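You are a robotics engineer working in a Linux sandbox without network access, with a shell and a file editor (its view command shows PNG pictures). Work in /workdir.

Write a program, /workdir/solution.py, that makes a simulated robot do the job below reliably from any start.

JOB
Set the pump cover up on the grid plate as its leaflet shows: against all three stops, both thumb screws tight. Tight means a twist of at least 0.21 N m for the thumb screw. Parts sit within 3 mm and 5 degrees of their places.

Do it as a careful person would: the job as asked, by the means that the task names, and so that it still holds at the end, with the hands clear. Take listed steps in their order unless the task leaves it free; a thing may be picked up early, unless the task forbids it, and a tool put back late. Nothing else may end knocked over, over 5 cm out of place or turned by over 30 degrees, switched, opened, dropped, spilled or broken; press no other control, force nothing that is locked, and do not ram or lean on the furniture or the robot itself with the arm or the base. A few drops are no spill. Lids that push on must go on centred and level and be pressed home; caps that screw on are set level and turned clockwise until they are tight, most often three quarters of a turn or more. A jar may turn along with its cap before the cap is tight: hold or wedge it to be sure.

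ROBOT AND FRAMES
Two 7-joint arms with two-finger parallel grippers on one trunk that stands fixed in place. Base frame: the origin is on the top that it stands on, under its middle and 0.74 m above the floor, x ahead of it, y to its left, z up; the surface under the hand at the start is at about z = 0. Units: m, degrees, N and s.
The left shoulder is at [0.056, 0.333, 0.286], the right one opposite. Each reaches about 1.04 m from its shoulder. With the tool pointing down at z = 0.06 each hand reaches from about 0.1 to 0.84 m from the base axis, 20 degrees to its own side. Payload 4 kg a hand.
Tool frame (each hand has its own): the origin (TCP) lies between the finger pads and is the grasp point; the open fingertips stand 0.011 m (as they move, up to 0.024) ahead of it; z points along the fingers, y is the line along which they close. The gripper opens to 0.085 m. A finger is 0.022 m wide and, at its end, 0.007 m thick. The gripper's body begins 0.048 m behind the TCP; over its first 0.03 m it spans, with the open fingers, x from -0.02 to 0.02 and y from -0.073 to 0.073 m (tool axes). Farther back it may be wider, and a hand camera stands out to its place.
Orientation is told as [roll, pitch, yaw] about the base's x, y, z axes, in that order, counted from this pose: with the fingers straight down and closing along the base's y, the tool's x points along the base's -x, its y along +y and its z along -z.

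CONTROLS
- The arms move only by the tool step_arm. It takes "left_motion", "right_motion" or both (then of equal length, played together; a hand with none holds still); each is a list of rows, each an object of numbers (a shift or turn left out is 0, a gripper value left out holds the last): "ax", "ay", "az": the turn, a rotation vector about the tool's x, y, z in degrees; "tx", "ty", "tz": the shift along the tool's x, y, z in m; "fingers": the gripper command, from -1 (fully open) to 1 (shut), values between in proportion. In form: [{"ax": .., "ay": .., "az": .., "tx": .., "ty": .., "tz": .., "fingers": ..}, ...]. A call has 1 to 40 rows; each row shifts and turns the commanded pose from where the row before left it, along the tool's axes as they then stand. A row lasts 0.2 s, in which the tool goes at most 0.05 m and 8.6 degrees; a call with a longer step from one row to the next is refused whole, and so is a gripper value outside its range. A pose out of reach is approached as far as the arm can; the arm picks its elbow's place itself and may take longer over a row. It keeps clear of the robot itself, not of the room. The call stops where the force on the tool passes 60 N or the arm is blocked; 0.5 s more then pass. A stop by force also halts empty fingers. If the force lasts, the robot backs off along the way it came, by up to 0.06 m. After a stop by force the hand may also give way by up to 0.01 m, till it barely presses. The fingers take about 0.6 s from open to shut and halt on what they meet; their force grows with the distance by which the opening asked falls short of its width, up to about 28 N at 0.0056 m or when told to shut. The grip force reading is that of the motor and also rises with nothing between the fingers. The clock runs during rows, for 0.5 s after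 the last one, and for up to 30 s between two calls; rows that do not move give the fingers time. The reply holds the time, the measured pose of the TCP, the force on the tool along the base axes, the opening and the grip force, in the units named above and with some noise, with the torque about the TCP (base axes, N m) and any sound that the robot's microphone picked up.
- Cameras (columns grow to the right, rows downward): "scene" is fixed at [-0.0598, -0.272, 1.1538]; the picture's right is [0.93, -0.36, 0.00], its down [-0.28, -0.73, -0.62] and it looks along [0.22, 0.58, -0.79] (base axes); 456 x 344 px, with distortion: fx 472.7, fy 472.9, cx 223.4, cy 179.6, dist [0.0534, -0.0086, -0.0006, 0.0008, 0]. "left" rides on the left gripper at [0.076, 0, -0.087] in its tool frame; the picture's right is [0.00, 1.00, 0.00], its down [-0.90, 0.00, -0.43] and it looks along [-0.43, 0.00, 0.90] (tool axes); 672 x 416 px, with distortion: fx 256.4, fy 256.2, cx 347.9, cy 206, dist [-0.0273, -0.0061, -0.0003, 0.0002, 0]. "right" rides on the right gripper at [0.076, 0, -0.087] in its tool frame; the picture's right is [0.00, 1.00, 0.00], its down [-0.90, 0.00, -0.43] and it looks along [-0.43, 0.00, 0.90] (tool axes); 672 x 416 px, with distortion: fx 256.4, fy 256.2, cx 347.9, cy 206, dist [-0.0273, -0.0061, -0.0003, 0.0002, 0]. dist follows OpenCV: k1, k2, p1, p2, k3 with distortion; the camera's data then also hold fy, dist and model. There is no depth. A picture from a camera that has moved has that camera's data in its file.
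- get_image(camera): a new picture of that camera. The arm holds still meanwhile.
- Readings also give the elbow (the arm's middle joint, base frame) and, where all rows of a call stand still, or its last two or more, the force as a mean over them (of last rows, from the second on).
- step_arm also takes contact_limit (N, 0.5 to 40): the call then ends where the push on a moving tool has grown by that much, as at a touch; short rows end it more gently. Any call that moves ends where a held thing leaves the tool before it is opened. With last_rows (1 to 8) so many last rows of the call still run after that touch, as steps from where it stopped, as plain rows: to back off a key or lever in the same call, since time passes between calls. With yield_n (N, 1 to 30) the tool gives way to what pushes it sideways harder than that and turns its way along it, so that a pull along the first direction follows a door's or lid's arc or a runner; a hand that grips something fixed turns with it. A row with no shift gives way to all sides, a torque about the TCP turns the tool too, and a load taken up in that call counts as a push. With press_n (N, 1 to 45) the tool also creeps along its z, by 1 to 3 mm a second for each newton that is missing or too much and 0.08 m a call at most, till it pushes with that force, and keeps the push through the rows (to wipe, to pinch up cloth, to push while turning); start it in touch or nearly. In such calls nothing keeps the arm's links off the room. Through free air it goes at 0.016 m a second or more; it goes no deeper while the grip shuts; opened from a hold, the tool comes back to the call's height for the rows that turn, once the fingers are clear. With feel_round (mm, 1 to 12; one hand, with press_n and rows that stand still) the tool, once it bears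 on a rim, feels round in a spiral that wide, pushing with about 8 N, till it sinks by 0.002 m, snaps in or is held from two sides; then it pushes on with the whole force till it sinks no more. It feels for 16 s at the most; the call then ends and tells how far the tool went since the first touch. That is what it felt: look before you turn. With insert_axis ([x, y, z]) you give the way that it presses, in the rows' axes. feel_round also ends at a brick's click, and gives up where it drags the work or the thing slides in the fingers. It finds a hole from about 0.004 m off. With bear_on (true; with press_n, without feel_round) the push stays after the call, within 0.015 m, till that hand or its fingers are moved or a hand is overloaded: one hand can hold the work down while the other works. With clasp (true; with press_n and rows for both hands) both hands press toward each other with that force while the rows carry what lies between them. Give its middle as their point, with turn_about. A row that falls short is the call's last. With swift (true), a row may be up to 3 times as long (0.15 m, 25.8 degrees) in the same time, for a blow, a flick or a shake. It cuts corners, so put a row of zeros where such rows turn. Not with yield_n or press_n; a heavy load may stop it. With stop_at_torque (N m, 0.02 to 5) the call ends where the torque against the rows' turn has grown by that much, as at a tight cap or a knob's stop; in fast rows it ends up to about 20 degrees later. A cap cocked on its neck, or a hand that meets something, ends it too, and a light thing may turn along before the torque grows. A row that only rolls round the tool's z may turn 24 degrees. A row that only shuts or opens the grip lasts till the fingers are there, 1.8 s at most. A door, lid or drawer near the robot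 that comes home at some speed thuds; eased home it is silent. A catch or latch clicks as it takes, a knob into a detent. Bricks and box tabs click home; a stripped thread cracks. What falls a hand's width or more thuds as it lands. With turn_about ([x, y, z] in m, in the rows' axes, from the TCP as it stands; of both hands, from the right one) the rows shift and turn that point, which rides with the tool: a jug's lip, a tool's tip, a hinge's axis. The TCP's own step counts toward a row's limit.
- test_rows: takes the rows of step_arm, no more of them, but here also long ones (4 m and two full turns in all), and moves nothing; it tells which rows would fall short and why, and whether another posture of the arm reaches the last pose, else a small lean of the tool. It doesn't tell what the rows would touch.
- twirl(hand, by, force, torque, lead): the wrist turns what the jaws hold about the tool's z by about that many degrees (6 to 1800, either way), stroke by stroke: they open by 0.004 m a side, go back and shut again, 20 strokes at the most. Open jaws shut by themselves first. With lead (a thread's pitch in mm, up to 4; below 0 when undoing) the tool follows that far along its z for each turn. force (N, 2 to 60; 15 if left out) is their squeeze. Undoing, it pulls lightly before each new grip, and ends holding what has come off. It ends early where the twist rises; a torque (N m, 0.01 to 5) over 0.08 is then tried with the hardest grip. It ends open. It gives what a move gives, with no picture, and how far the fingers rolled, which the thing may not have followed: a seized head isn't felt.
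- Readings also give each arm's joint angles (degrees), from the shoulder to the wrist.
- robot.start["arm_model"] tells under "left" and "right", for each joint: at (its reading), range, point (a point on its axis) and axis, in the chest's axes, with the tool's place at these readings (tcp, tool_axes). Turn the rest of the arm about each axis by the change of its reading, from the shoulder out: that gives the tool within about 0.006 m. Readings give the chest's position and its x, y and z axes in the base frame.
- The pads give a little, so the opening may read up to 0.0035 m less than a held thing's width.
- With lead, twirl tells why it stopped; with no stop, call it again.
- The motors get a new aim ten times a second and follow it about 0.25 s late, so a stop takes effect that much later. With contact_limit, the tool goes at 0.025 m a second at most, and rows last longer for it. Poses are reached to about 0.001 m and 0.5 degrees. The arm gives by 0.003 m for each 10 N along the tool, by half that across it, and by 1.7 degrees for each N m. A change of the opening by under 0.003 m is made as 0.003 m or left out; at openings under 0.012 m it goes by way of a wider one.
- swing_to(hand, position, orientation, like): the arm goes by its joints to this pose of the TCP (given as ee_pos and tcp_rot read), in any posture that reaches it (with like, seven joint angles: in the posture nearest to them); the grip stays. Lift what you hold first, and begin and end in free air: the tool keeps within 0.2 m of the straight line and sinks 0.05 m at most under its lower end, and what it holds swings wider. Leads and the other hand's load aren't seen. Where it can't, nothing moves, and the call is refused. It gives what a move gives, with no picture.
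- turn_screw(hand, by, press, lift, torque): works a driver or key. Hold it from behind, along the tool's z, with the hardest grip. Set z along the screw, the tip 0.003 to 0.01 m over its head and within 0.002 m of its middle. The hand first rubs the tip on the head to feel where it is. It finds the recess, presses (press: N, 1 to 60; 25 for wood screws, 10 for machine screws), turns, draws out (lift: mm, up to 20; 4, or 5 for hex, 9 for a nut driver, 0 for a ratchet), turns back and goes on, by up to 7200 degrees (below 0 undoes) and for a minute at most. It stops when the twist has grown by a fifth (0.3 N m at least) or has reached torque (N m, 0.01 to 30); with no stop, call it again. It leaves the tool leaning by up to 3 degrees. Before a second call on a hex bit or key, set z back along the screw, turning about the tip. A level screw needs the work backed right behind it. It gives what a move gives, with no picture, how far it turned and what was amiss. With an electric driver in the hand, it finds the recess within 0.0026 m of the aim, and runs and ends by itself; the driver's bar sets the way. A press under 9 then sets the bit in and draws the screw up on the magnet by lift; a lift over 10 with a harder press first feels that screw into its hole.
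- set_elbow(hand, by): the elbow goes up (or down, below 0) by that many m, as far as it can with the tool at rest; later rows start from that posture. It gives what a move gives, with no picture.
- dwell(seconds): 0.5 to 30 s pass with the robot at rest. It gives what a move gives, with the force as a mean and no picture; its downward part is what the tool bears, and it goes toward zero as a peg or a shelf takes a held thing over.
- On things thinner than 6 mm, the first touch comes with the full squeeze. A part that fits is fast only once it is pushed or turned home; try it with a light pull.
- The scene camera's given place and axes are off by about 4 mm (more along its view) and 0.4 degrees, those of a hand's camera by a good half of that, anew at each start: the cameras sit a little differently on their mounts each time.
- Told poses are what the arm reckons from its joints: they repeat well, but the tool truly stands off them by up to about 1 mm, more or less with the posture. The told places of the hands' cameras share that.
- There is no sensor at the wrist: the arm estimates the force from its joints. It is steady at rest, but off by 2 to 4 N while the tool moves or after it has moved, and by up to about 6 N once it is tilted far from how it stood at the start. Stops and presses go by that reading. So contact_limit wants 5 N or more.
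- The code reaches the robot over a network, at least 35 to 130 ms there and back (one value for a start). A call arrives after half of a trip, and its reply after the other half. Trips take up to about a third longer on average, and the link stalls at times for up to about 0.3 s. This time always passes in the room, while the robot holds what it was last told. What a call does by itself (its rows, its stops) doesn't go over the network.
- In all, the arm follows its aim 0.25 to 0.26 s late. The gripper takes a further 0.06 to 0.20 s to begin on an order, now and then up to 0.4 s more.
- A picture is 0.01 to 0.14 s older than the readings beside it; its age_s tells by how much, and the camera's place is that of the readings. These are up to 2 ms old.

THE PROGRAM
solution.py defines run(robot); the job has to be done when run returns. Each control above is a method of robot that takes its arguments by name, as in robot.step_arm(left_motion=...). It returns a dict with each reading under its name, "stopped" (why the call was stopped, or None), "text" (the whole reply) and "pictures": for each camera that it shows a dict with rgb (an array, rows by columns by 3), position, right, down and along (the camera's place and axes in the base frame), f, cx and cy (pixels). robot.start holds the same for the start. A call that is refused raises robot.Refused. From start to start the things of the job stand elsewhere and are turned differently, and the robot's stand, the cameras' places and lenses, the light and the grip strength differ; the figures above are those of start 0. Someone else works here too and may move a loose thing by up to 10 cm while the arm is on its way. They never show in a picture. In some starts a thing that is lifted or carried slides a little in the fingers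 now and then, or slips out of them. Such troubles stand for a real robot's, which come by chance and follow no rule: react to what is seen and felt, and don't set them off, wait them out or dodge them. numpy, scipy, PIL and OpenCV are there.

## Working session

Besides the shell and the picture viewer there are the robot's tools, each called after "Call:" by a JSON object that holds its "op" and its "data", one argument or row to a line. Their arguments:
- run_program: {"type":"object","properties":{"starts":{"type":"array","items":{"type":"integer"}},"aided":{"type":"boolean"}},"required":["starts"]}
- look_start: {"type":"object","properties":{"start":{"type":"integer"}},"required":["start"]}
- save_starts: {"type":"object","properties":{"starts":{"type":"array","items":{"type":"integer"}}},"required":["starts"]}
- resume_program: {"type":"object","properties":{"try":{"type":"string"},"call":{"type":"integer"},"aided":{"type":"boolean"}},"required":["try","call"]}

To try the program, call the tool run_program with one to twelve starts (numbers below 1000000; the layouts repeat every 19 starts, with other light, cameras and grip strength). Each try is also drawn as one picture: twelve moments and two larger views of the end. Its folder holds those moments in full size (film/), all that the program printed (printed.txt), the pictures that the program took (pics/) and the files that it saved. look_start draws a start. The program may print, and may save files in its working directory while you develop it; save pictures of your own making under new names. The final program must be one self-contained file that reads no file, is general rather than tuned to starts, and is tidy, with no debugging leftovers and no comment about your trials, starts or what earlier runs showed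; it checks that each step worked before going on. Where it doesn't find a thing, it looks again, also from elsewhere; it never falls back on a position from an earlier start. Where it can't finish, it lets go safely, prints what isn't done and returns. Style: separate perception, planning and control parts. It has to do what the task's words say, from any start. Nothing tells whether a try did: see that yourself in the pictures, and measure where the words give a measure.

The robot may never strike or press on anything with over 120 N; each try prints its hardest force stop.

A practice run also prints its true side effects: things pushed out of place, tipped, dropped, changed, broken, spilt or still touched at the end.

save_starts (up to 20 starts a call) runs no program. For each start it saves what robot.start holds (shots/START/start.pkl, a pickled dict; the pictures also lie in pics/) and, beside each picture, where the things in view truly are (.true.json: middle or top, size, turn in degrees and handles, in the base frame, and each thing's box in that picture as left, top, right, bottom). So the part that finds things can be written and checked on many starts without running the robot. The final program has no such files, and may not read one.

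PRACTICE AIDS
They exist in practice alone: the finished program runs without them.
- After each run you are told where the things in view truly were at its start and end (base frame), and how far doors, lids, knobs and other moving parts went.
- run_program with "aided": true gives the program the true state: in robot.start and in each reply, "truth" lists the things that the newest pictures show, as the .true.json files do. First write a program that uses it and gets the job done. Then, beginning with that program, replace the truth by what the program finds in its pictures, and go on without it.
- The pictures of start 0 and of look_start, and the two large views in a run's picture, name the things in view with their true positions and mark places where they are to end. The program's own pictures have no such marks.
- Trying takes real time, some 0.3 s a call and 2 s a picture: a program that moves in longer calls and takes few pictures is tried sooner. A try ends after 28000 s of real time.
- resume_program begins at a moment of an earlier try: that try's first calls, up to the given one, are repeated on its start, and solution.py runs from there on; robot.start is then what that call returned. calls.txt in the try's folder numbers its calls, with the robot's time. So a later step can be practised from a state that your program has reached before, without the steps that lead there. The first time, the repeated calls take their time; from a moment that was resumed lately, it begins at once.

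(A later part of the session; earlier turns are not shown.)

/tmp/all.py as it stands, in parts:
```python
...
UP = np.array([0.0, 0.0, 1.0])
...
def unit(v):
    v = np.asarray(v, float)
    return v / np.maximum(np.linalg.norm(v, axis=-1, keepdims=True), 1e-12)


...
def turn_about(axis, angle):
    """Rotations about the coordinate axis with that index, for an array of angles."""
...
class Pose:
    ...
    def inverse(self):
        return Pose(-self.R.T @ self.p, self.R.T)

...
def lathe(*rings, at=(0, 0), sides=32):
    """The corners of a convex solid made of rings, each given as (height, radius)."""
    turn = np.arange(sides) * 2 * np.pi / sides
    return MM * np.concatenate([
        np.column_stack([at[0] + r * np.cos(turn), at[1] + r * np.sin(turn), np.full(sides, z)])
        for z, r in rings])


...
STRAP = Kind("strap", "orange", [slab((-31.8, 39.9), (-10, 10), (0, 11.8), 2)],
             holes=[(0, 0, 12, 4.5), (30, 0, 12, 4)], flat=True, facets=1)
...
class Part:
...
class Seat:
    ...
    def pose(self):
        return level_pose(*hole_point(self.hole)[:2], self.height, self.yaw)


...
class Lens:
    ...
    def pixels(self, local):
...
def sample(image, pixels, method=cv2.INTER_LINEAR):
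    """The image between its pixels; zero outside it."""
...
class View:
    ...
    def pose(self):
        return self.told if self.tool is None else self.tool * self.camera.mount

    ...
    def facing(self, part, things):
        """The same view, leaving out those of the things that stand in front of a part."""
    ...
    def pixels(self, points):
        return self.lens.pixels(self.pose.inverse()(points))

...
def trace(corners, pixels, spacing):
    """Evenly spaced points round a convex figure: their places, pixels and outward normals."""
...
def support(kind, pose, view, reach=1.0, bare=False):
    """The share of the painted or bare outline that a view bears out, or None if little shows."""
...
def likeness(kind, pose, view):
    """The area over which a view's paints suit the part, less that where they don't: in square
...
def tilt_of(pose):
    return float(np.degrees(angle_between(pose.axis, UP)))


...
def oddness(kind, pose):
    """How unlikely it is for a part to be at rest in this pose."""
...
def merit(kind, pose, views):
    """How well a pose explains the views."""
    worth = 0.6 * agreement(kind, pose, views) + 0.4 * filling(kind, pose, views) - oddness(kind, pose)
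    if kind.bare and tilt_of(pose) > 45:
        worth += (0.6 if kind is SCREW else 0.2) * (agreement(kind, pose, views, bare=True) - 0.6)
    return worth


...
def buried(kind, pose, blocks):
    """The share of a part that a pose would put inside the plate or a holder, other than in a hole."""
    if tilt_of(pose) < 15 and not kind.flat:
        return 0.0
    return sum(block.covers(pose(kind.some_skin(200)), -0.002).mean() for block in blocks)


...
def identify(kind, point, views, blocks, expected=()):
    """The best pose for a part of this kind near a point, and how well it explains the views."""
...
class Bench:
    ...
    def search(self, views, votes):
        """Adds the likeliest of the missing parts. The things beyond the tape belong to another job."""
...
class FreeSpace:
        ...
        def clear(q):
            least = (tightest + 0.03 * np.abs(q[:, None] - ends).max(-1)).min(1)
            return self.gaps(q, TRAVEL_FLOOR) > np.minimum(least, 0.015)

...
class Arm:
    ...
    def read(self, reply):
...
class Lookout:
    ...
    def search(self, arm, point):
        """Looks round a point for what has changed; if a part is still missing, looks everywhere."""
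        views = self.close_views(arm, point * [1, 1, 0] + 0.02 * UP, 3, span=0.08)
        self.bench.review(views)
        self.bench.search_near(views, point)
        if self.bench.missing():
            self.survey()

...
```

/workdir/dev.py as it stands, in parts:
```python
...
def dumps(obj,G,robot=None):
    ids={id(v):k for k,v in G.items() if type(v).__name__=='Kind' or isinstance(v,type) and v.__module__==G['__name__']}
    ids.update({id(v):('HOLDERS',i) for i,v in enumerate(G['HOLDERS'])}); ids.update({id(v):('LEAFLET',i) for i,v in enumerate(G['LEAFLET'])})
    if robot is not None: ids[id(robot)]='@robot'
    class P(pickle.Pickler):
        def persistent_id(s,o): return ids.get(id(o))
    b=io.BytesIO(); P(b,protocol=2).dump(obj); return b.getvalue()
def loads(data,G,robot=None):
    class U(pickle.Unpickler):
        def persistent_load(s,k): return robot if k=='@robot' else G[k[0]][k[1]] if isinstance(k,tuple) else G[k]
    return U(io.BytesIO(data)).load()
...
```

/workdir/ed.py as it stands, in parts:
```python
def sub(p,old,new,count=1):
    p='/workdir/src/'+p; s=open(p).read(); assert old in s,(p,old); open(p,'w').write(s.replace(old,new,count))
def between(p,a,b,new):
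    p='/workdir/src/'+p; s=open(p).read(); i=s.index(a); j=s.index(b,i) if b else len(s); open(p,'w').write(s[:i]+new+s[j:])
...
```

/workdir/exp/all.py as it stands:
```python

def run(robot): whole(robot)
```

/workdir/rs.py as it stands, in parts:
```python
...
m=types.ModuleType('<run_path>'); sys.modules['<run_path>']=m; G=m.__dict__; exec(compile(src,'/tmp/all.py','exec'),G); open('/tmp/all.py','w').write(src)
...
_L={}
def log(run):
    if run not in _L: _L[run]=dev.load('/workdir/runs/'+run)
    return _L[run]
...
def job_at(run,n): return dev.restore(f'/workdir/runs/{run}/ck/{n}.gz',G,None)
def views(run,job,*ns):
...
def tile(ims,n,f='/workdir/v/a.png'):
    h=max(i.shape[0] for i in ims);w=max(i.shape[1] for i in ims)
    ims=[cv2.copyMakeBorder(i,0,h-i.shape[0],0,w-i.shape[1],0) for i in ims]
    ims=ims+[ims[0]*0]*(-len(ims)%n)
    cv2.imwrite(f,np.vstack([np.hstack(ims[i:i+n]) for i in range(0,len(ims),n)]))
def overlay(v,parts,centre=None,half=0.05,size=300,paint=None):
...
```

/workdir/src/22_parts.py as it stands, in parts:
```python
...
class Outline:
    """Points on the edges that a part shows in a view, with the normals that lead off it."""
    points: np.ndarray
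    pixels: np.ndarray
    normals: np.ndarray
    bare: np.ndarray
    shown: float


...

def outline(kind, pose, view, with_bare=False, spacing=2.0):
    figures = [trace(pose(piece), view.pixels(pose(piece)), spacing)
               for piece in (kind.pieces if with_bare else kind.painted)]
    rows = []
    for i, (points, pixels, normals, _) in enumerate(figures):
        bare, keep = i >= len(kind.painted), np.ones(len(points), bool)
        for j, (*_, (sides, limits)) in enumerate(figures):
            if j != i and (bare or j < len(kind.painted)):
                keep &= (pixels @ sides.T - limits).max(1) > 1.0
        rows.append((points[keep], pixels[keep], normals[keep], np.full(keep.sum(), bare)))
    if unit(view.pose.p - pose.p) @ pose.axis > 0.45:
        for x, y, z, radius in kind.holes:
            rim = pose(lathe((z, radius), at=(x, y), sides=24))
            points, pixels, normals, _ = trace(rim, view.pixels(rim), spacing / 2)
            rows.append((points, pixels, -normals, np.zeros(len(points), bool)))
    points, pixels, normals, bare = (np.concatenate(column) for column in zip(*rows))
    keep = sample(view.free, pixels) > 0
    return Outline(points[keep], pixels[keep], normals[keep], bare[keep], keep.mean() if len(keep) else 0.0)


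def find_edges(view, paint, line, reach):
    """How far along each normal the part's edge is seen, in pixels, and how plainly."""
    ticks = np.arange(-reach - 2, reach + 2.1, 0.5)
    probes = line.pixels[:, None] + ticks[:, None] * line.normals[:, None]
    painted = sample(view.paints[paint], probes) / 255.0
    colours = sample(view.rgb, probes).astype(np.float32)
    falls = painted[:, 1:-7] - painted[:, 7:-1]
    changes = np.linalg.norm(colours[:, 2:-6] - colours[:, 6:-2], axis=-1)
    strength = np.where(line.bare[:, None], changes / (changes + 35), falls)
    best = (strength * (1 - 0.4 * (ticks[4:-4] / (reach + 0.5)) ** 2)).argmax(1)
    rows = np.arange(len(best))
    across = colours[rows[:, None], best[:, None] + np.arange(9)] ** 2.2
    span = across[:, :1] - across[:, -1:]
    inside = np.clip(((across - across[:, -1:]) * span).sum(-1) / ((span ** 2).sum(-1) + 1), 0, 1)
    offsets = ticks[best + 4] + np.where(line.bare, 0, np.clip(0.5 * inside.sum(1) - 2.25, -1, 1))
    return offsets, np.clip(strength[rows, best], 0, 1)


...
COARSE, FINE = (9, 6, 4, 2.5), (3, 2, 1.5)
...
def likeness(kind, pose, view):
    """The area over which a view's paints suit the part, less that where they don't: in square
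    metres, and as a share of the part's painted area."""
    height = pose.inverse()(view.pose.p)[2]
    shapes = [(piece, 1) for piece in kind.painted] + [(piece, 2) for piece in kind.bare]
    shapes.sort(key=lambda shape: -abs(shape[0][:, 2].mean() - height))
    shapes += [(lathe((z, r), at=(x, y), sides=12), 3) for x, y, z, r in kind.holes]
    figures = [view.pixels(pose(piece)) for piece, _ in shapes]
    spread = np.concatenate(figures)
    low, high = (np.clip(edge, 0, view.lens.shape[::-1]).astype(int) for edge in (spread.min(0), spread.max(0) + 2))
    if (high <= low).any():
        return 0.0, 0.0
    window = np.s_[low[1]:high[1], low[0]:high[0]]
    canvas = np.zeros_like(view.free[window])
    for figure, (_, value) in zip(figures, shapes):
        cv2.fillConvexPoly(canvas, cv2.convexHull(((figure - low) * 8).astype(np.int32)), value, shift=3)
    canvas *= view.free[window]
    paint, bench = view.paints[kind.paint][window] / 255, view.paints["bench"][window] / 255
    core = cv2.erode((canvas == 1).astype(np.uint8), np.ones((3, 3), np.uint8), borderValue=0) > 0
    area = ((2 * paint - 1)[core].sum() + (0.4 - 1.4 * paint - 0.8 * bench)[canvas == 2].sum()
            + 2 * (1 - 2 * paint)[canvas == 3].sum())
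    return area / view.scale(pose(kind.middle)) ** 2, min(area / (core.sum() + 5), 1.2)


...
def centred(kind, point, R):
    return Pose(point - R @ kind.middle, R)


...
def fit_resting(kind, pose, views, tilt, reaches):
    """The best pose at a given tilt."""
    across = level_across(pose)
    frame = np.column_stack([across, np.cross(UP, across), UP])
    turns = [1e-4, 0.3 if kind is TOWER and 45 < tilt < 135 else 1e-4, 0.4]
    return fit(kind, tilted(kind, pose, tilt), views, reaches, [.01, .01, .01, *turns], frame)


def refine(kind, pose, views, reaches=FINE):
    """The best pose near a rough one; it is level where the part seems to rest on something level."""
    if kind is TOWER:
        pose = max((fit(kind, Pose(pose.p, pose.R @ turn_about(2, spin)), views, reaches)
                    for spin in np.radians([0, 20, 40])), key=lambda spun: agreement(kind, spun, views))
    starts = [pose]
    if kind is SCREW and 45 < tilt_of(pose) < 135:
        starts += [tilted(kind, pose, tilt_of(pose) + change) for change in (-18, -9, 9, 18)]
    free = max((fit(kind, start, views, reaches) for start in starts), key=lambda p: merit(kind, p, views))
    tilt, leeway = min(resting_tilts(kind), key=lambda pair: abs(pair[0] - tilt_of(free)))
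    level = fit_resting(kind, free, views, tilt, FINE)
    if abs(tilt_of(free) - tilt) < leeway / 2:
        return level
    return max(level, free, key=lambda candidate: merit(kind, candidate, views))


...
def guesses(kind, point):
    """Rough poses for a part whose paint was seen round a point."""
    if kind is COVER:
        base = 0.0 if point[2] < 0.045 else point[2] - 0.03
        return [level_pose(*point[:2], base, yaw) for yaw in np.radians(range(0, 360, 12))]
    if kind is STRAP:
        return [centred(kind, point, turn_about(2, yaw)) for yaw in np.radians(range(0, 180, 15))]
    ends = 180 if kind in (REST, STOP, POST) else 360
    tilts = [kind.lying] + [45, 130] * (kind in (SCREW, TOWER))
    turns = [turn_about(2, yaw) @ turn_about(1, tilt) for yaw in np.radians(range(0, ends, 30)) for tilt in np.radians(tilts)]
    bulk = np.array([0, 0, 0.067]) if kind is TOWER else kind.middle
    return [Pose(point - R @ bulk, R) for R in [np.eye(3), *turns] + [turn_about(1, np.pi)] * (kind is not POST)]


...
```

View /workdir/v/a.png

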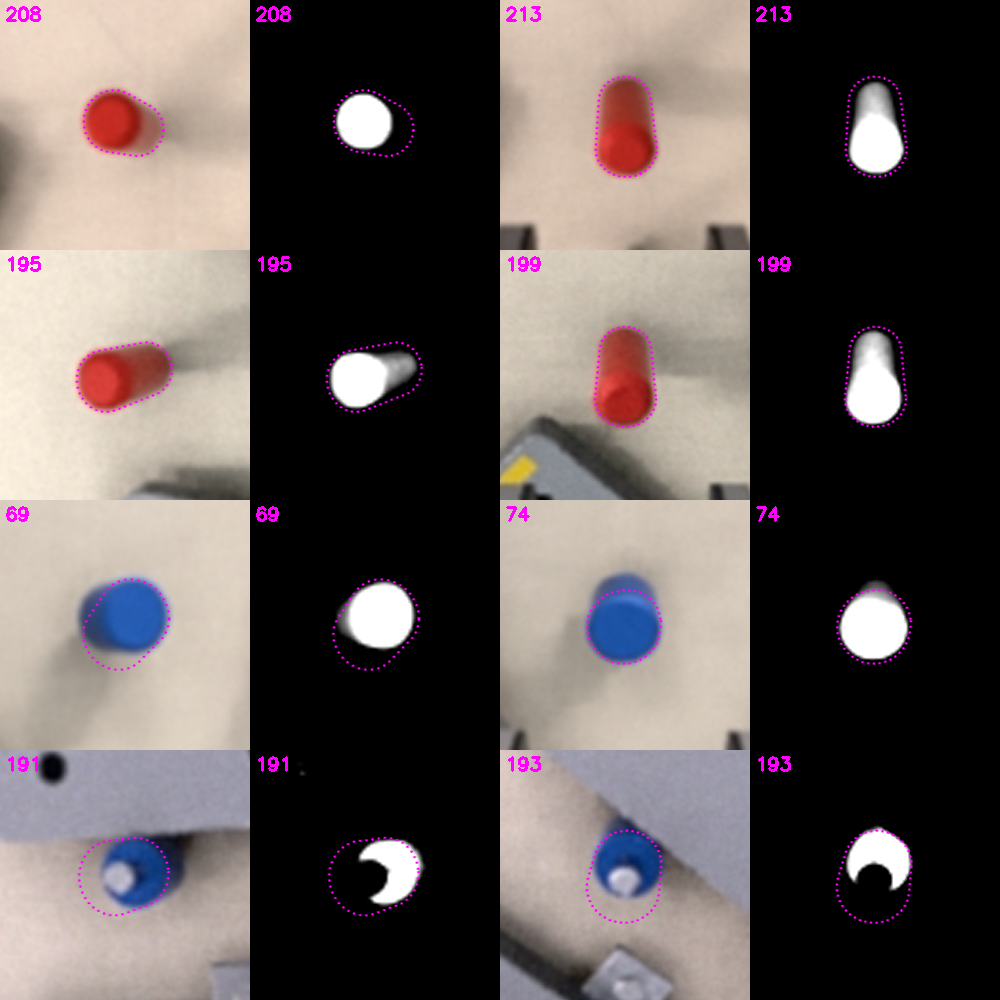

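```bash
cd /workdir && sed -n '1,175p' src/20_view.py
```

```text
# ======================================================================================
# Perception: pictures
# ======================================================================================

class Lens:
    """Maps points in a camera's own frame to pixels and back."""

    def __init__(self, picture):
        self.focal = np.array([picture["f"], picture.get("fy", picture["f"])])
        self.centre = np.array([picture["cx"], picture["cy"]])
        self.dist = np.array(picture.get("dist", np.zeros(5)), float)
        self.shape = picture["rgb"].shape[:2]

    def pixels(self, local):
        x, y = np.moveaxis(local[..., :2] / np.maximum(local[..., 2:], 1e-4), -1, 0)
        k1, k2, p1, p2, k3 = self.dist
        r2 = np.minimum(x * x + y * y, 3.0)
        gain = 1 + r2 * (k1 + r2 * (k2 + r2 * k3))
        bent = np.stack([x * gain + 2 * p1 * x * y + p2 * (r2 + 2 * x * x),
                         y * gain + 2 * p2 * x * y + p1 * (r2 + 2 * y * y)], -1)
        return np.clip(bent * self.focal + self.centre, -5000, 5000)

    def rays(self, pixels):
        pixels = np.asarray(pixels, float)
        local = np.concatenate([(pixels - self.centre) / self.focal, np.ones_like(pixels[..., :1])], -1)
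        for _ in range(5):
            local[..., :2] += (pixels - self.pixels(local)) / self.focal
        return unit(local)

    def cover(self, solids):
        """The pixels that convex solids, given as points in the camera's frame, cover."""
        mask = np.zeros(self.shape, np.uint8)
        for points in solids:
            points = points[points[:, 2] > 0.01]
            if len(points) > 2:
                cv2.fillConvexPoly(mask, cv2.convexHull(np.round(self.pixels(points)).astype(np.int32)), 1)
        return mask


def sample(image, pixels, method=cv2.INTER_LINEAR):
    """The image between its pixels; zero outside it."""
    flat = np.asarray(pixels, np.float32).reshape(-1, 2)
    count = len(flat)
    padded = np.zeros((-(-max(count, 1) // 512) * 512, 2), np.float32)
    padded[:count] = flat
    values = cv2.remap(image, padded.reshape(-1, 512, 2), None, method)
    return values.reshape(len(padded), -1)[:count].reshape(np.shape(pixels)[:-1] + image.shape[2:])


class Camera:
    """A camera's lens and, for a hand's camera, how it sits on the tool."""

    def __init__(self, picture):
        self.lens = Lens(picture)
        self.mount = CAMERA_IN_TOOL
        self.white = np.array([0.97, 1.0, 1.06], np.float32)
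        self.masks = {}

    def beside_hand(self, opening):
        """The pixels that the gripper leaves free at this opening."""
        key = round(opening / 0.002)
        if key not in self.masks:
            into = CAMERA_IN_TOOL.inverse()
            hand = self.lens.cover(into(box_skin(*box, 0.01)) for box in hand_boxes(key * 0.002)[:7])
            self.masks[key] = 1 - cv2.dilate(hand, np.ones((15, 15), np.uint8))
        return self.masks[key]


PAINTS = ["unseen", "other", "bench", "grey", "black", "red", "blue", "green", "orange", "gold"]


class View:
    """One picture with the place it was taken from."""

    def __init__(self, camera, picture, tool=None, opening=None):
        self.camera, self.lens, self.tool = camera, camera.lens, tool
        axes = np.column_stack([picture["right"], picture["down"], picture["along"]])
        self.told = Pose(np.array(picture["position"], float), Rotation.from_matrix(axes).as_matrix())
        self.rgb = np.asarray(picture["rgb"], np.uint8)
        self.free = np.ones(self.lens.shape, np.uint8) if tool is None else camera.beside_hand(opening)

    @property
    def pose(self):
        return self.told if self.tool is None else self.tool * self.camera.mount

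    def with_free(self, free):
        """The same view with another set of usable pixels."""
        view = copy.copy(self)
        view.paints, view.free = self.paints, free
        return view

    def moved(self, by):
        """The same picture, taken to come from a place that this pose carries the camera to."""
        view = self.with_free(self.free)
        view.tool = by * self.tool
        return view

    def covered(self, pieces):
        """The pixels that convex pieces cover, with a rim round them."""
        into = self.pose.inverse()
        return cv2.dilate(self.lens.cover(into(piece) for piece in pieces), np.ones((5, 5), np.uint8))

    def facing(self, part, things):
        """The same view, leaving out those of the things that stand in front of a part."""
        points = part.pose(part.kind.some_skin(120))
        points = points[part.gaps(points)[:len(part.kind.painted)].min(0) < 1e-4]
        lines = points + unit(self.pose.p - points) * np.arange(0.004, 0.13, 0.004)[:, None, None]
        near = [thing for thing in things if thing is not part and np.linalg.norm(thing.middle - part.middle) < 0.2]
        screens = [piece for thing in near for piece, gaps in zip(thing.pieces, thing.gaps(lines)) if gaps.min() < -0.001]
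        return self.with_free(self.free & (1 - self.covered(screens)))

    def pixels(self, points):
        return self.lens.pixels(self.pose.inverse()(points))

    def rays(self, pixels):
        return self.lens.rays(pixels) @ self.pose.R.T

    def sees(self, points):
        return sample(self.free, self.pixels(points)) > 0

    def scale(self, point):
        """Pixels for each metre, at this point."""
        return self.lens.focal[0] / max(self.pose.inverse()(point)[2], 0.02)

    @cached_property
    def paints(self):
        """For each paint, how much each pixel looks like it, from 0 to 255."""
        red, green, blue = cv2.split(
            (cv2.GaussianBlur(self.rgb.astype(np.float32), (0, 0), 0.6) + 8) / self.camera.white)
        a, b = np.log(red / green), np.log(blue / green)
        light = np.maximum(np.maximum(red, green), blue) / np.percentile(green[self.free > 0], 80)
        hue = (red - green) / np.maximum(red - blue, 1)
        lit, warm = ramp(light, .25, .4), ramp(-b, .4, .8) * ramp(light, .2, .35)
        plain = ramp(np.maximum(np.abs(a), np.abs(b)), .7, .45)
        paints = {
            "red": ramp(a, .55, 1.0) * ramp(hue, .6, .75),
            "blue": ramp(b - a, .5, 1.0) * ramp(b, .1, .3),
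            "green": ramp(np.minimum(-a, -b), .12, .4),
            "orange": warm * ramp(hue, .33, .37) * ramp(hue, .65, .55),
            "gold": warm * ramp(hue, .22, .26) * ramp(hue, .385, .345),
            "black": ramp(light, .5, .3) * plain,
            "grey": ramp(np.abs(b - a), .16, .1) * ramp(np.abs(a), .2, .1) * lit,
            "bench": np.maximum(ramp(a - b, .1, .16) * ramp(a - b, .55, .45) * ramp(a, -.08, -.02) * lit,
                                warm * ramp(hue, .255, .225) * ramp(hue, 0, .05))}
        paints["bench"][self.rgb.min(-1) > 232] = 1
        return {name: (255 * paint).astype(np.uint8) for name, paint in paints.items()}

    @cached_property
    def labels(self):
        """Each pixel's paint as an index into PAINTS."""
        stack = np.stack([self.paints.get(name, np.full(self.lens.shape, 100, np.uint8)) for name in PAINTS[1:]])
        return (stack.argmax(0) + 1).astype(np.uint8) * self.free


def flat_grid(xs, ys, z):
    return np.stack([*np.meshgrid(xs, ys, indexing="ij"), np.full((len(xs), len(ys)), z)], -1)


# ======================================================================================
# Perception: the grid plate
# ======================================================================================

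BETWEEN_HOLES = np.array([hole_point((u + .5, v + .5)) for u in range(-3, 3) for v in range(-2, 2)])


def find_plate(views, cell=0.002):
    """The plate's rough pose from its pattern of holes and its stripe, or None."""
    xs, ys = np.arange(0.0, 0.85, cell), np.arange(-0.8, 0.8, cell)
    ground = flat_grid(xs, ys, PLATE_TOP)
    holes, yellow, weight = np.zeros((3,) + ground.shape[:2], np.float32)
    for view in views:
        light = np.log(sample(view.rgb, view.pixels(ground)).astype(np.float32) + 12)
        near = np.linalg.norm(ground - view.pose.p, axis=-1) * 256 / view.lens.focal[0]
        trust = view.sees(ground) * np.clip(0.4 / near, 0, 1) ** 3
```

```bash
cd /workdir && cat > t18.py <<'E'
# colours on parts' sides vs the bench round them
from rs import *
for spec in sys.argv[1:]:
    run,ck,n,u,v=spec.split(','); ck=int(ck); n=int(n); job=job_at(run,ck); b=job.bench
    part=min(b.parts,key=lambda p:np.linalg.norm(b.plate.inverse()(p.middle)[:2]-[float(u),float(v)]))
    for x in views(run,job,*range(ck+1,n+1))[:2]:
        im=(cv2.GaussianBlur(x.rgb.astype(np.float32),(0,0),.6)+8)/x.camera.white; L=np.log(im[...,[0,2]]/im[...,1:2]).astype(np.float32)
        ref=np.percentile(im[...,1][x.free>0],80)
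        to=unit((x.pose.p-part.middle)*[1,1,0]); r=np.linalg.norm(part.kind.painted[0][:,:2],axis=1).max(); zs=part.pose(part.kind.painted[0])[:,2]
        out=[]
        for ang in (0,60):
          for z in (zs.min()+.003,zs.mean()):
            p=part.middle*[1,1,0]+r*turn_about(2,np.radians(ang))@to+z*UP; px=x.pixels(p); out.append(np.r_[sample(L,px),sample(im,px).max()/ref].round(2).tolist())
        bn=L[x.labels==2]; print(part.kind.name,x.n,'side',out,'bench',np.percentile(bn,[2,50,98],axis=0).round(2).T.tolist())
E
python t18.py 014_start10,204,213,-0.137,0.119 014_start9,193,199,-.148,-.078 014_start11,65,74,-.059,-.136 014_start12,187,198,-.161,-.03 014_start10,280,288,.042,-.131 014_start13,60,68,-.192,.167 | sed 's/000000[0-9]*//g; s/99999[0-9]*//g' | python -c "
import sys,re
for l in sys.stdin: print(re.sub(r'-?\d+\.\d+',lambda m:'%.2f'%float(m.group()),l).replace(', ',',').strip())"
```

```text
stop 208 side [[0.28,-0.15,0.68],[0.50,-0.18,0.68],[0.25,-0.14,0.68],[0.64,-0.20,0.67]] bench [[0.01,0.06,0.09],[-0.18,-0.12,-0.02]]
stop 213 side [[0.58,-0.23,0.67],[0.92,-0.31,0.74],[0.14,-0.12,0.97],[0.15,-0.12,0.98]] bench [[0.05,0.06,0.09],[-0.16,-0.13,-0.09]]
stop 195 side [[0.46,-0.18,0.50],[0.85,-0.25,0.58],[0.23,-0.14,0.70],[0.34,-0.14,0.60]] bench [[0.02,0.06,0.09],[-0.15,-0.12,-0.00]]
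stop 199 side [[0.49,-0.18,0.68],[0.99,-0.25,0.72],[0.40,-0.15,0.80],[0.52,-0.11,0.91]] bench [[0.06,0.07,0.08],[-0.13,-0.12,-0.10]]
rest 69 side [[-0.11,0.23,0.50],[-0.37,0.43,0.54],[0.02,-0.02,0.60],[0.00,0.03,0.61]] bench [[0.06,0.07,0.15],[-0.86,-0.12,-0.09]]
rest 74 side [[-0.18,0.31,0.68],[-0.34,0.43,0.75],[-0.00,0.10,0.62],[-0.18,0.28,0.60]] bench [[0.05,0.07,0.09],[-0.17,-0.13,-0.09]]
rest 191 side [[-0.07,0.28,0.25],[-0.14,0.40,0.27],[-0.01,0.12,0.31],[-0.07,0.17,0.34]] bench [[0.05,0.07,0.09],[-0.14,-0.12,-0.09]]
rest 193 side [[0.00,0.01,0.63],[-0.00,0.07,0.52],[0.00,0.07,0.54],[-0.02,0.12,0.58]] bench [[0.05,0.07,0.08],[-0.14,-0.12,-0.09]]
heel post 284 side [[-0.02,-0.20,0.56],[-0.21,-0.40,0.50],[0.00,-0.17,0.67],[-0.02,-0.20,0.66]] bench [[0.00,0.06,0.15],[-0.67,-0.12,-0.01]]
heel post 288 side [[-0.27,-0.41,0.50],[-0.49,-0.57,0.51],[-0.15,-0.31,0.67],[-0.23,-0.34,0.72]] bench [[0.04,0.06,0.12],[-0.29,-0.12,-0.09]]
rest 64 side [[-0.23,0.31,0.40],[-0.51,0.47,0.44],[0.02,0.00,0.56],[-0.00,0.07,0.55]] bench [[-0.01,0.06,0.09],[-0.15,-0.12,-0.01]]
rest 68 side [[-0.05,0.15,0.50],[-0.23,0.37,0.50],[0.02,0.00,0.70],[-0.02,0.10,0.73]] bench [[0.03,0.07,0.09],[-0.15,-0.13,-0.09]]
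```

```bash
cd /workdir && cat > t19.py <<'E'
# cache confirm events
from rs import *
import re,glob,pickle,gzip,rs
os.makedirs('ev',exist_ok=True); k=0
for path in sorted(glob.glob('runs/01[2-4]_start*')):
    run=path[5:]
    if not os.path.exists(path+'/ck'): continue
    rs._L.clear(); ck=n=uv=None
    for l in open(path+'/trace.txt'):
        if l.startswith('== CK'): ck=int(l.split()[2])
        elif l.startswith('[towards'): m=re.search(r'\((-?[\d.]+),(-?[\d.]+)\)',l); uv=m and [float(m[1]),float(m[2])]
        elif l.startswith('  #'): n=int(l.split()[0][1:])
        elif l.startswith('[identify') and uv:
            job=job_at(run,ck); b=job.bench
            part=min(b.parts,key=lambda p:np.linalg.norm(b.plate.inverse()(p.middle)[:2]-uv)); uv=None
            V=views(run,job,*range(ck+1,n+1))
            for v in V: v.arm=None; v.camera.masks={}; v.truth=None
            b.clutter=None
            gzip.open(f'ev/{run}_{ck}.gz','wb',compresslevel=1).write(dev.dumps((part,V,b),G)); k+=1
print(k)
E
python t19.py; du -sh ev; cat > t20.py <<'E'
# evaluate identify on cached confirm events: python t20.py OUT [REF]
from rs import *
import glob,pickle,gzip
from multiprocessing import Pool
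def one(f):
    part,V,b=dev.loads(gzip.open(f).read(),G); k=part.kind
    pose,s=identify(k,part.middle,[x.facing(part,b.parts) for x in V],b.blocks,[part.pose])
    if pose is None: return f[3:-3],k.name,round(tilt_of(part.pose)),0,0,np.zeros(3),0
    return f[3:-3],k.name,round(tilt_of(part.pose)),s,round(tilt_of(pose)),(pose(k.middle)-part.middle)*1e3,pose(k.corners)[:,2].min()*1e3
R=Pool(2).map(one,sorted(glob.glob('ev/*.gz'))); pickle.dump(R,open(f'/tmp/{sys.argv[1]}.pkl','wb'))
for name in sorted({r[1] for r in R}):
    for up in (True,False):
        X=[r for r in R if r[1]==name and (r[2]<20)==up]
        if X: print(f'{name:12}','up ' if up else 'oth',len(X),'merit',np.percentile([r[3] for r in X],[0,15,50]).round(2),'dxy',np.percentile([np.linalg.norm(r[5][:2]) for r in X],[50,90]).round(2),'dz',np.percentile([r[5][2] for r in X],[10,50,90]).round(1))
for r in R:
    if r[3]<.6 or abs(r[2]-r[4])>3 or np.linalg.norm(r[5])>2.5: print(r[0],r[1],f'T{r[2]}->{r[4]} {r[3]:.2f}',r[5].round(1),f'low {r[6]:.1f}')
E
time OMP_NUM_THREADS=1 python t20.py old
```

```text
255
354M	ev
cover        up  14 merit [0.79 0.92 0.95] dxy [0.49 0.93] dz [-0.5 -0.   0.3]
heel post    up  23 merit [0.64 0.67 0.77] dxy [0.38 1.03] dz [-0.9  0.5  1.3]
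heel post    oth 6 merit [1.01 1.02 1.03] dxy [0.58 1.79] dz [-0.9 -0.   0.7]
rest         up  44 merit [0.54 0.65 0.76] dxy [0.53 1.35] dz [-0.9  0.1  0.9]
rest         oth 18 merit [0.31 0.81 0.91] dxy [0.7  1.44] dz [-0.9  0.   0.9]
stop         up  40 merit [0.46 0.57 0.72] dxy [0.45 1.06] dz [-0.9  0.1  0.6]
stop         oth 16 merit [0.32 0.96 1.03] dxy [0.58 0.94] dz [-0.5  0.   0.6]
strap        up  26 merit [0.51 0.82 0.9 ] dxy [0.62 2.75] dz [-0.7  0.   0.6]
thumb screw  up  25 merit [0.6  0.75 0.88] dxy [0.66 1.33] dz [-1.4 -0.1  1.3]
thumb screw  oth 21 merit [0.73 1.09 1.19] dxy [0.57 1.49] dz [-0.5  0.   0.9]
tower        up  20 merit [0.54 0.61 0.75] dxy [0.53 1.06] dz [-0.8  0.   1. ]
tower        oth 2 merit [0.81 0.82 0.85] dxy [0.32 0.39] dz [-0.2  0.4  0.9]
012_start1_141 rest T180->180 0.49 [ 0.1  0.5 -1.5] low 0.0
012_start1_448 thumb screw T180->129 1.09 [ 1.5  0.1 -2. ] low 15.7
012_start1_476 thumb screw T80->127 1.08 [0.4 1.5 0.3] low 16.0
012_start1_590 strap T0->0 0.89 [-2.8 -0.6 -2.3] low 42.8
012_start3_46 rest T0->0 0.55 [0.1 0.8 0.3] low 0.4
012_start3_520 tower T0->0 0.57 [ 0.3 -0.3 -0.4] low -0.1
012_start6_308 stop T180->180 0.32 [ 1.3 -3.8  0.2] low 0.0
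013_start0_141 stop T0->0 0.56 [0.2 0.1 0.2] low 0.2
013_start0_472 tower T0->0 0.55 [-0.3  0.3 -0. ] low 2.9
013_start2_48 rest T0->19 0.67 [-1.5  0.1  0.9] low 1.6
013_start4_49 rest T0->0 0.59 [0.  0.1 0. ] low -0.1
013_start5_101 rest T0->14 0.78 [ 0.3  1.7 -1.1] low -1.7
013_start5_128 stop T0->0 0.47 [ 0.1 -0.5 -1. ] low -1.5
013_start5_166 stop T0->0 0.59 [ 0.2 -0.9  0.4] low -0.3
013_start5_75 rest T0->0 0.56 [ 0.5 -0.8 -2.3] low -2.0
013_start6_138 rest T172->177 0.80 [-0.4 -1.1 -1. ] low 0.0
013_start6_327 stop T0->0 0.57 [ 2.  -0.2  0.3] low 0.4
013_start6_432 heel post T90->90 1.11 [1.4 1.7 1.2] low 0.0
013_start6_605 strap T0->0 0.97 [2.5 1.  1.2] low -0.0
013_start6_827 tower T0->0 0.54 [-1.7 -0.6 -0.6] low 2.4
014_start10_204 stop T0->0 0.49 [ 0.9  1.3 -0.3] low -0.2
014_start10_220 stop T0->0 0.46 [-0.3 -0.2 -0. ] low -0.8
014_start10_235 stop T0->0 0.59 [-0.4  1.  -0.7] low -1.5
014_start11_65 rest T0->18 0.59 [ 0.9  1.4 -0.6] low 0.1
014_start12_187 rest T180->180 0.31 [-0.1 -0.3 12.1] low 16.7
014_start12_43 rest T0->0 0.54 [ 0.7 -0.1  0.4] low -0.4
014_start13_376 strap T0->0 0.51 [ 0.5  0.  -0. ] low 0.0
014_start13_404 strap T1->11 0.74 [0.6 5.  5.4] low 42.5
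014_start13_489 thumb screw T0->0 0.60 [ 0.4  1.2 -5.6] low 6.8
014_start14_279 cover T0->0 0.94 [ 0.9 -3.7 -0. ] low -0.0
014_start8_331 strap T0->0 0.86 [ 2.3 -7.7 -0. ] low -0.0
014_start9_172 stop T0->0 0.57 [-0.1 -0.   0.1] low -0.0
014_start9_193 stop T0->0 0.56 [0.  0.1 0.6] low 0.4
real	0m42.062s
user	1m20.163s
sys	0m1.561s
```

```bash
cd /workdir && cat > e1.py <<'E'
from ed import *
sub('22_parts.py','''    """Points on the edges that a part shows in a view, with the normals that lead off it."""
    points: np.ndarray
    pixels: np.ndarray
    normals: np.ndarray
    bare: np.ndarray
''','''    """Points on the edges that a part shows in a view, with the normals that lead off it. At an
    edge of a glossy flank, the flank's width in pixels is given; elsewhere that is infinite."""
    points: np.ndarray
    pixels: np.ndarray
    normals: np.ndarray
    bare: np.ndarray
    flank: np.ndarray
''')
between('22_parts.py','def outline(','def find_edges','''def beyond(figure, pixels):
    """How far pixels lie outside a traced figure."""
    sides, limits = figure[-1]
    return (pixels @ sides.T - limits).max(1)


def near_end(kind, piece, pose, view):
    """The end of a round piece that faces a view from about along its axis, or else None. In such
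    a view its flank mirrors what is round it, and shows little of its paint."""
    facing = unit(view.pose.p - pose(piece.mean(0))) @ pose.axis
    if kind.flat or abs(facing) < 0.85:
        return None
    heights = piece[:, 2] * np.sign(facing)
    return piece[heights > heights.max() - 0.0065]


def outline(kind, pose, view, with_bare=False, spacing=2.0):
    def traced(piece, spacing=spacing):
        return trace(pose(piece), view.pixels(pose(piece)), spacing)

    pieces = kind.pieces if with_bare else kind.painted
    figures, rows = [traced(piece) for piece in pieces], []
    for i, (points, pixels, normals, _) in enumerate(figures):
        bare, flank = i >= len(kind.painted), np.full(len(points), np.inf)
        end = None if bare else near_end(kind, pieces[i], pose, view)
        if end is not None:
            width = beyond(traced(end), pixels)
            flank[width > 1.0] = width[width > 1.0]
        keep = flank > 2.5
        for j, figure in enumerate(figures):
            if j != i and (bare or j < len(kind.painted)):
                keep &= beyond(figure, pixels) > 1.0
        rows.append((points[keep], pixels[keep], normals[keep], np.full(keep.sum(), bare), flank[keep]))
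    if unit(view.pose.p - pose.p) @ pose.axis > 0.45:
        for x, y, z, radius in kind.holes:
            points, pixels, normals, _ = traced(lathe((z, radius), at=(x, y), sides=24), spacing / 2)
            rows.append((points, pixels, -normals, np.zeros(len(points), bool), np.full(len(points), np.inf)))
    columns = [np.concatenate(column) for column in zip(*rows)]
    keep = sample(view.free, columns[1]) > 0
    return Outline(*(column[keep] for column in columns), keep.mean() if len(keep) else 0.0)


''')
sub('22_parts.py','''    strength = np.where(line.bare[:, None], changes / (changes + 35), falls)
''','''    plain, flank = changes / (changes + 35), line.flank[:, None]
    strength = np.where(line.bare[:, None], plain, np.maximum(falls, 0.85 * plain * np.isfinite(flank)))
    strength *= ticks[4:-4] > 1.9 - flank
''')
sub('22_parts.py','''    shapes = [(piece, 1) for piece in kind.painted] + [(piece, 2) for piece in kind.bare]
''','''    shapes = [(piece, 2) for piece in kind.bare]
    for piece in kind.painted:
        end = near_end(kind, piece, pose, view)
        shapes += [(piece, 1)] if end is None else [(piece, 4), (end, 1)]
''')
sub('22_parts.py','''    core = cv2.erode((canvas == 1).astype(np.uint8), np.ones((3, 3), np.uint8), borderValue=0) > 0
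''','''    canvas[(canvas == 4) & (paint > 0.5)] = 1
    core = cv2.erode((canvas == 1).astype(np.uint8), np.ones((3, 3), np.uint8), borderValue=0) > 0
''')
E
PYTHONPATH=. python e1.py;  OMP_NUM_THREADS=1 python t20.py new
```

```text
cover        up  14 merit [0.79 0.92 0.95] dxy [0.49 0.93] dz [-0.5 -0.   0.3]
heel post    up  23 merit [0.81 0.84 0.88] dxy [0.37 0.98] dz [-0.8  0.4  1.2]
heel post    oth 6 merit [1.01 1.02 1.03] dxy [0.58 1.79] dz [-0.9 -0.   0.7]
rest         up  44 merit [0.65 0.87 0.92] dxy [0.55 1.  ] dz [-0.9  0.1  0.8]
rest         oth 18 merit [0.67 0.82 0.91] dxy [0.92 1.47] dz [-1.5 -0.1  0.4]
stop         up  40 merit [0.86 0.91 0.93] dxy [0.45 1.03] dz [-0.9  0.1  0.7]
stop         oth 16 merit [0.35 0.96 1.03] dxy [0.58 0.94] dz [-0.5  0.   0.6]
strap        up  26 merit [0.51 0.82 0.9 ] dxy [0.62 2.75] dz [-0.7  0.   0.6]
thumb screw  up  25 merit [0.58 0.76 0.92] dxy [0.57 1.09] dz [-1.5 -0.2  1.1]
thumb screw  oth 21 merit [0.73 1.09 1.19] dxy [0.58 1.49] dz [-0.5  0.   0.9]
tower        up  20 merit [0.56 0.73 0.82] dxy [0.53 1.02] dz [-0.9 -0.   1. ]
tower        oth 2 merit [0.81 0.82 0.85] dxy [0.32 0.39] dz [-0.2  0.4  0.9]
012_start1_448 thumb screw T180->129 1.09 [ 1.5  0.1 -2. ] low 15.7
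012_start1_476 thumb screw T80->127 1.08 [0.4 1.5 0.3] low 16.0
012_start1_590 strap T0->0 0.89 [-2.8 -0.6 -2.3] low 42.8
012_start6_308 stop T180->180 0.35 [ 1.2 -3.8  0.2] low 0.0
013_start0_472 tower T0->0 0.57 [-0.3  0.3  0. ] low 2.9
013_start5_101 rest T0->15 0.81 [ 0.4  1.9 -1.3] low -1.9
013_start6_138 rest T172->180 0.82 [-0.8 -1.  -1.5] low 0.0
013_start6_432 heel post T90->90 1.11 [1.4 1.7 1.2] low 0.0
013_start6_605 strap T0->0 0.97 [2.5 1.  1.2] low -0.0
013_start6_827 tower T0->0 0.56 [-1.7 -0.5 -0.7] low 2.3
014_start12_187 rest T180->172 0.67 [ 0.6 -1.4 -3.4] low 0.0
014_start13_376 strap T0->0 0.51 [ 0.5  0.  -0. ] low 0.0
014_start13_404 strap T1->11 0.74 [0.6 5.  5.4] low 42.5
014_start13_489 thumb screw T0->0 0.58 [ 0.3  0.9 -5.7] low 6.7
014_start14_279 cover T0->0 0.94 [ 0.9 -3.7 -0. ] low -0.0
014_start8_331 strap T0->0 0.86 [ 2.3 -7.7 -0. ] low -0.0
```

```bash
cd /workdir && cat > t17.py <<'E'
# close views at confirm: event names
from rs import *
import gzip
ims=[]
for spec in sys.argv[1:]:
    part,V,b=dev.loads(gzip.open(f'ev/{spec}.gz').read(),G); k=part.kind
    V=[x.facing(part,b.parts) for x in V]
    pose,s=identify(k,part.middle,V,b.blocks,[part.pose])
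    print(spec,k.name,f'{s:.2f} T{tilt_of(pose):.0f} odd {oddness(k,pose):.2f} low {pose(k.corners)[:,2].min()*1e3:.1f} bur {buried(k,pose,b.blocks):.2f}',[f'{support(k,pose,x) or 0:.2f}/{likeness(k,pose,x)[1]:.2f}' for x in V],'old',f'{merit(k,part.pose,V):.2f}')
    h=.05 if k is STRAP else .035
    for x in V[-2:]: ims+=[overlay(x,[Part(k,pose)],None,h,200)]
    ims+=[overlay(x,[Part(k,pose)],None,h,200,paint=k.paint)]
tile(ims,6)
E
python t17.py 012_start6_308 013_start5_101 014_start12_187 013_start0_472 014_start13_376 014_start13_404 014_start13_489 014_start8_331
```

```text
012_start6_308 stop 0.35 T180 odd 0.00 low 0.0 bur 0.00 ['0.31/0.61', '0.34/0.32', '0.27/0.34'] old 0.36
013_start5_101 rest 0.81 T15 odd 0.13 low -1.9 bur 0.00 ['0.99/0.88', '1.00/0.87'] old 0.89
014_start12_187 rest 0.67 T172 odd 0.12 low 0.0 bur 0.00 ['0.54/0.79', '0.64/0.63', '0.67/1.02'] old 0.50
013_start0_472 tower 0.57 T0 odd 0.00 low 2.9 bur 0.00 ['0.52/0.68', '0.35/0.87'] old 0.49
014_start13_376 strap 0.51 T0 odd 0.00 low 0.0 bur 0.00 ['0.46/0.66', '0.47/0.53'] old 0.50
014_start13_404 strap 0.74 T11 odd 0.20 low 42.5 bur 0.00 ['0.99/0.98', '0.90/0.88'] old 0.27
014_start13_489 thumb screw 0.58 T0 odd 0.00 low 6.7 bur 0.00 ['1.00/0.91', '0.51/-0.26'] old 0.50
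014_start8_331 strap 0.86 T0 odd 0.00 low -0.0 bur 0.00 ['1.00/0.98', '0.91/0.80'] old 0.60
```

View /workdir/v/a.png

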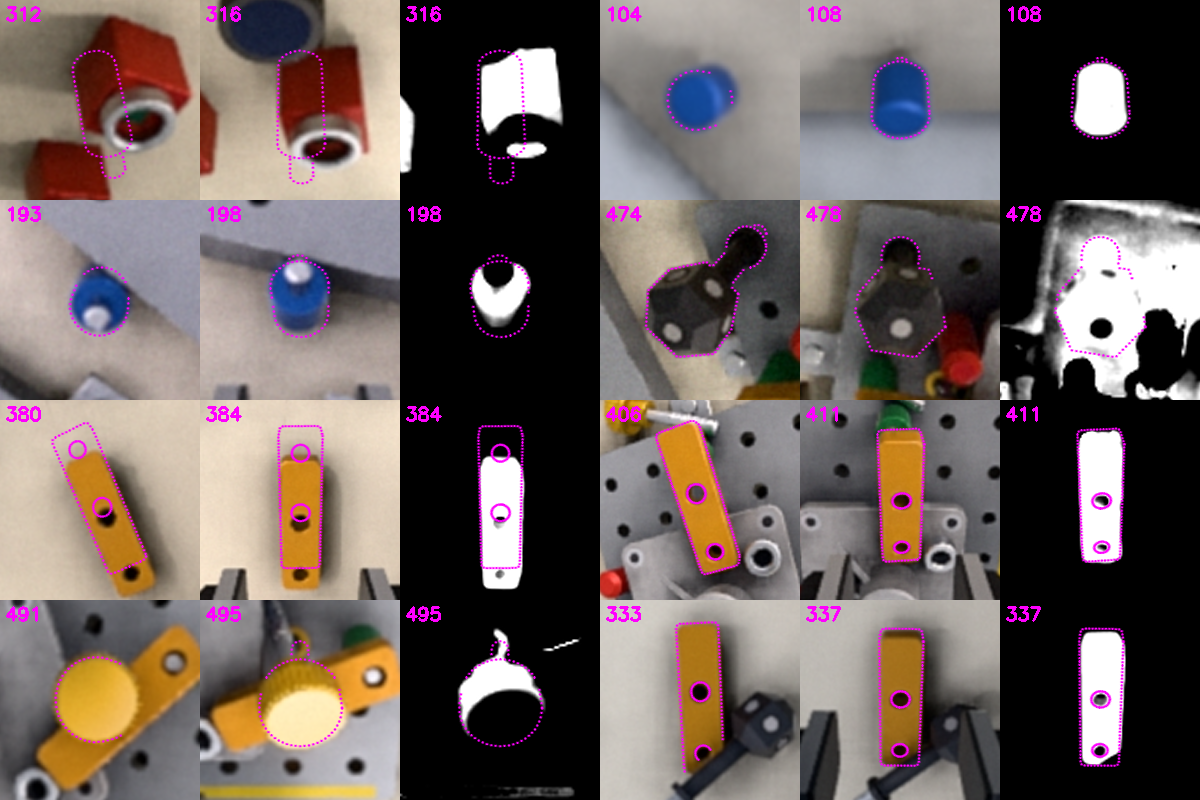

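```bash
cd /workdir && cat > e1.py <<'E'
from ed import *
sub('22_parts.py','''    pieces = kind.pieces if with_bare else kind.painted
    figures, rows = [traced(piece) for piece in pieces], []
    for i, (points, pixels, normals, _) in enumerate(figures):
        bare, flank = i >= len(kind.painted), np.full(len(points), np.inf)
        end = None if bare else near_end(kind, pieces[i], pose, view)
''','''    figures, rows = [traced(piece) for piece in kind.pieces], []
    depths = [np.linalg.norm(pose(piece.mean(0)) - view.pose.p) for piece in kind.pieces]
    for i, piece in enumerate(kind.pieces if with_bare else kind.painted):
        points, pixels, normals, _ = figures[i]
        bare, flank = i >= len(kind.painted), np.full(len(points), np.inf)
        end = None if bare else near_end(kind, piece, pose, view)
''')
sub('22_parts.py','''            if j != i and (bare or j < len(kind.painted)):''','''            if j != i and (bare or j < len(kind.painted) or depths[j] < depths[i]):''')
sub('22_parts.py','''    level = fit_resting(kind, free, views, tilt, FINE)
    if abs(tilt_of(free) - tilt) < leeway / 2:
        return level
    return max(level, free, key=lambda candidate: merit(kind, candidate, views))
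''','''    fits = [fit_resting(kind, start, views, tilt, FINE) for start in (free, pose)]
    fits += [free] * (abs(tilt_of(free) - tilt) > leeway / 2)
    return max(fits, key=lambda candidate: merit(kind, candidate, views))
''')
sub('22_parts.py','''        return [centred(kind, point, turn_about(2, yaw)) for yaw in np.radians(range(0, 180, 15))]''','''        return [centred(kind, point + along * R[:, 0], R)
                for R in turn_about(2, np.radians(range(0, 180, 15))) for along in (-0.012, 0, 0.012)]''')
E
PYTHONPATH=. python e1.py;  OMP_NUM_THREADS=1 python t20.py new; python - <<'E'
import sys; sys.path.insert(0,'/workdir')
from rs import *
import gzip
part,V,b=dev.loads(gzip.open('ev/014_start13_489.gz').read(),G); x=V[-1]; px=x.pixels(part.pose(np.array([[0,0,.063],[.007,0,.063],[0,.007,.063]]))); print(sample(x.rgb,px),x.camera.white)
E
```

```text
cover        up  14 merit [0.79 0.92 0.95] dxy [0.48 0.92] dz [-0.5 -0.   0.3]
heel post    up  23 merit [0.87 0.88 0.93] dxy [0.36 0.97] dz [-0.7  0.4  1.2]
heel post    oth 6 merit [1.05 1.06 1.08] dxy [0.57 1.79] dz [-0.9  0.   0.7]
rest         up  44 merit [0.66 0.88 0.92] dxy [0.5  0.97] dz [-0.8  0.1  0.8]
rest         oth 18 merit [0.72 0.84 0.94] dxy [0.9  1.66] dz [-1.5 -0.1  0.4]
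stop         up  40 merit [0.86 0.91 0.93] dxy [0.46 1.04] dz [-1.   0.   0.7]
stop         oth 16 merit [0.41 0.98 1.04] dxy [0.61 0.89] dz [-0.5  0.   0.6]
strap        up  26 merit [0.74 0.84 0.9 ] dxy [0.64 3.92] dz [-0.7  0.   0.6]
thumb screw  up  25 merit [0.58 0.76 0.93] dxy [0.61 0.98] dz [-1.5 -0.2  1.1]
thumb screw  oth 21 merit [0.77 1.09 1.19] dxy [0.48 1.35] dz [-0.6  0.   0.9]
tower        up  20 merit [0.56 0.73 0.82] dxy [0.53 1.03] dz [-0.9  0.1  1. ]
tower        oth 2 merit [0.82 0.83 0.85] dxy [0.32 0.39] dz [-0.2  0.4  0.9]
012_start1_448 thumb screw T180->127 1.09 [ 1.3  0.  -2. ] low 15.5
012_start1_476 thumb screw T80->127 1.09 [0.5 1.5 0.3] low 16.0
012_start1_590 strap T0->0 0.89 [-2.8 -0.6 -2.2] low 42.9
012_start6_308 stop T180->180 0.41 [-0.7 -0.3  0.2] low 0.0
013_start0_472 tower T0->0 0.58 [-0.3  0.2  0.3] low 3.1
013_start6_138 rest T172->180 0.85 [-0.8 -1.  -1.5] low 0.0
013_start6_605 strap T0->0 0.97 [2.5 1.  1.2] low -0.0
013_start6_72 rest T0->0 0.93 [-0.4 -2.5  0.6] low -0.1
013_start6_827 tower T0->0 0.56 [-1.7 -0.5 -0.7] low 2.3
014_start12_187 rest T180->171 0.72 [ 0.7 -1.5 -3.3] low 0.0
014_start13_376 strap T0->0 0.89 [13.3 -4.5  0. ] low 0.0
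014_start13_404 strap T1->11 0.74 [0.6 5.  5.4] low 42.5
014_start13_489 thumb screw T0->0 0.58 [ 0.3  0.9 -5.7] low 6.7
014_start14_279 cover T0->0 0.94 [ 0.9 -3.7 -0. ] low 0.0
014_start8_331 strap T0->0 0.86 [ 2.3 -7.7 -0. ] low -0.0
[[254 237 186]
 [255 235 182]
 [255 238 189]] [0.9868 1.     1.0519]
```

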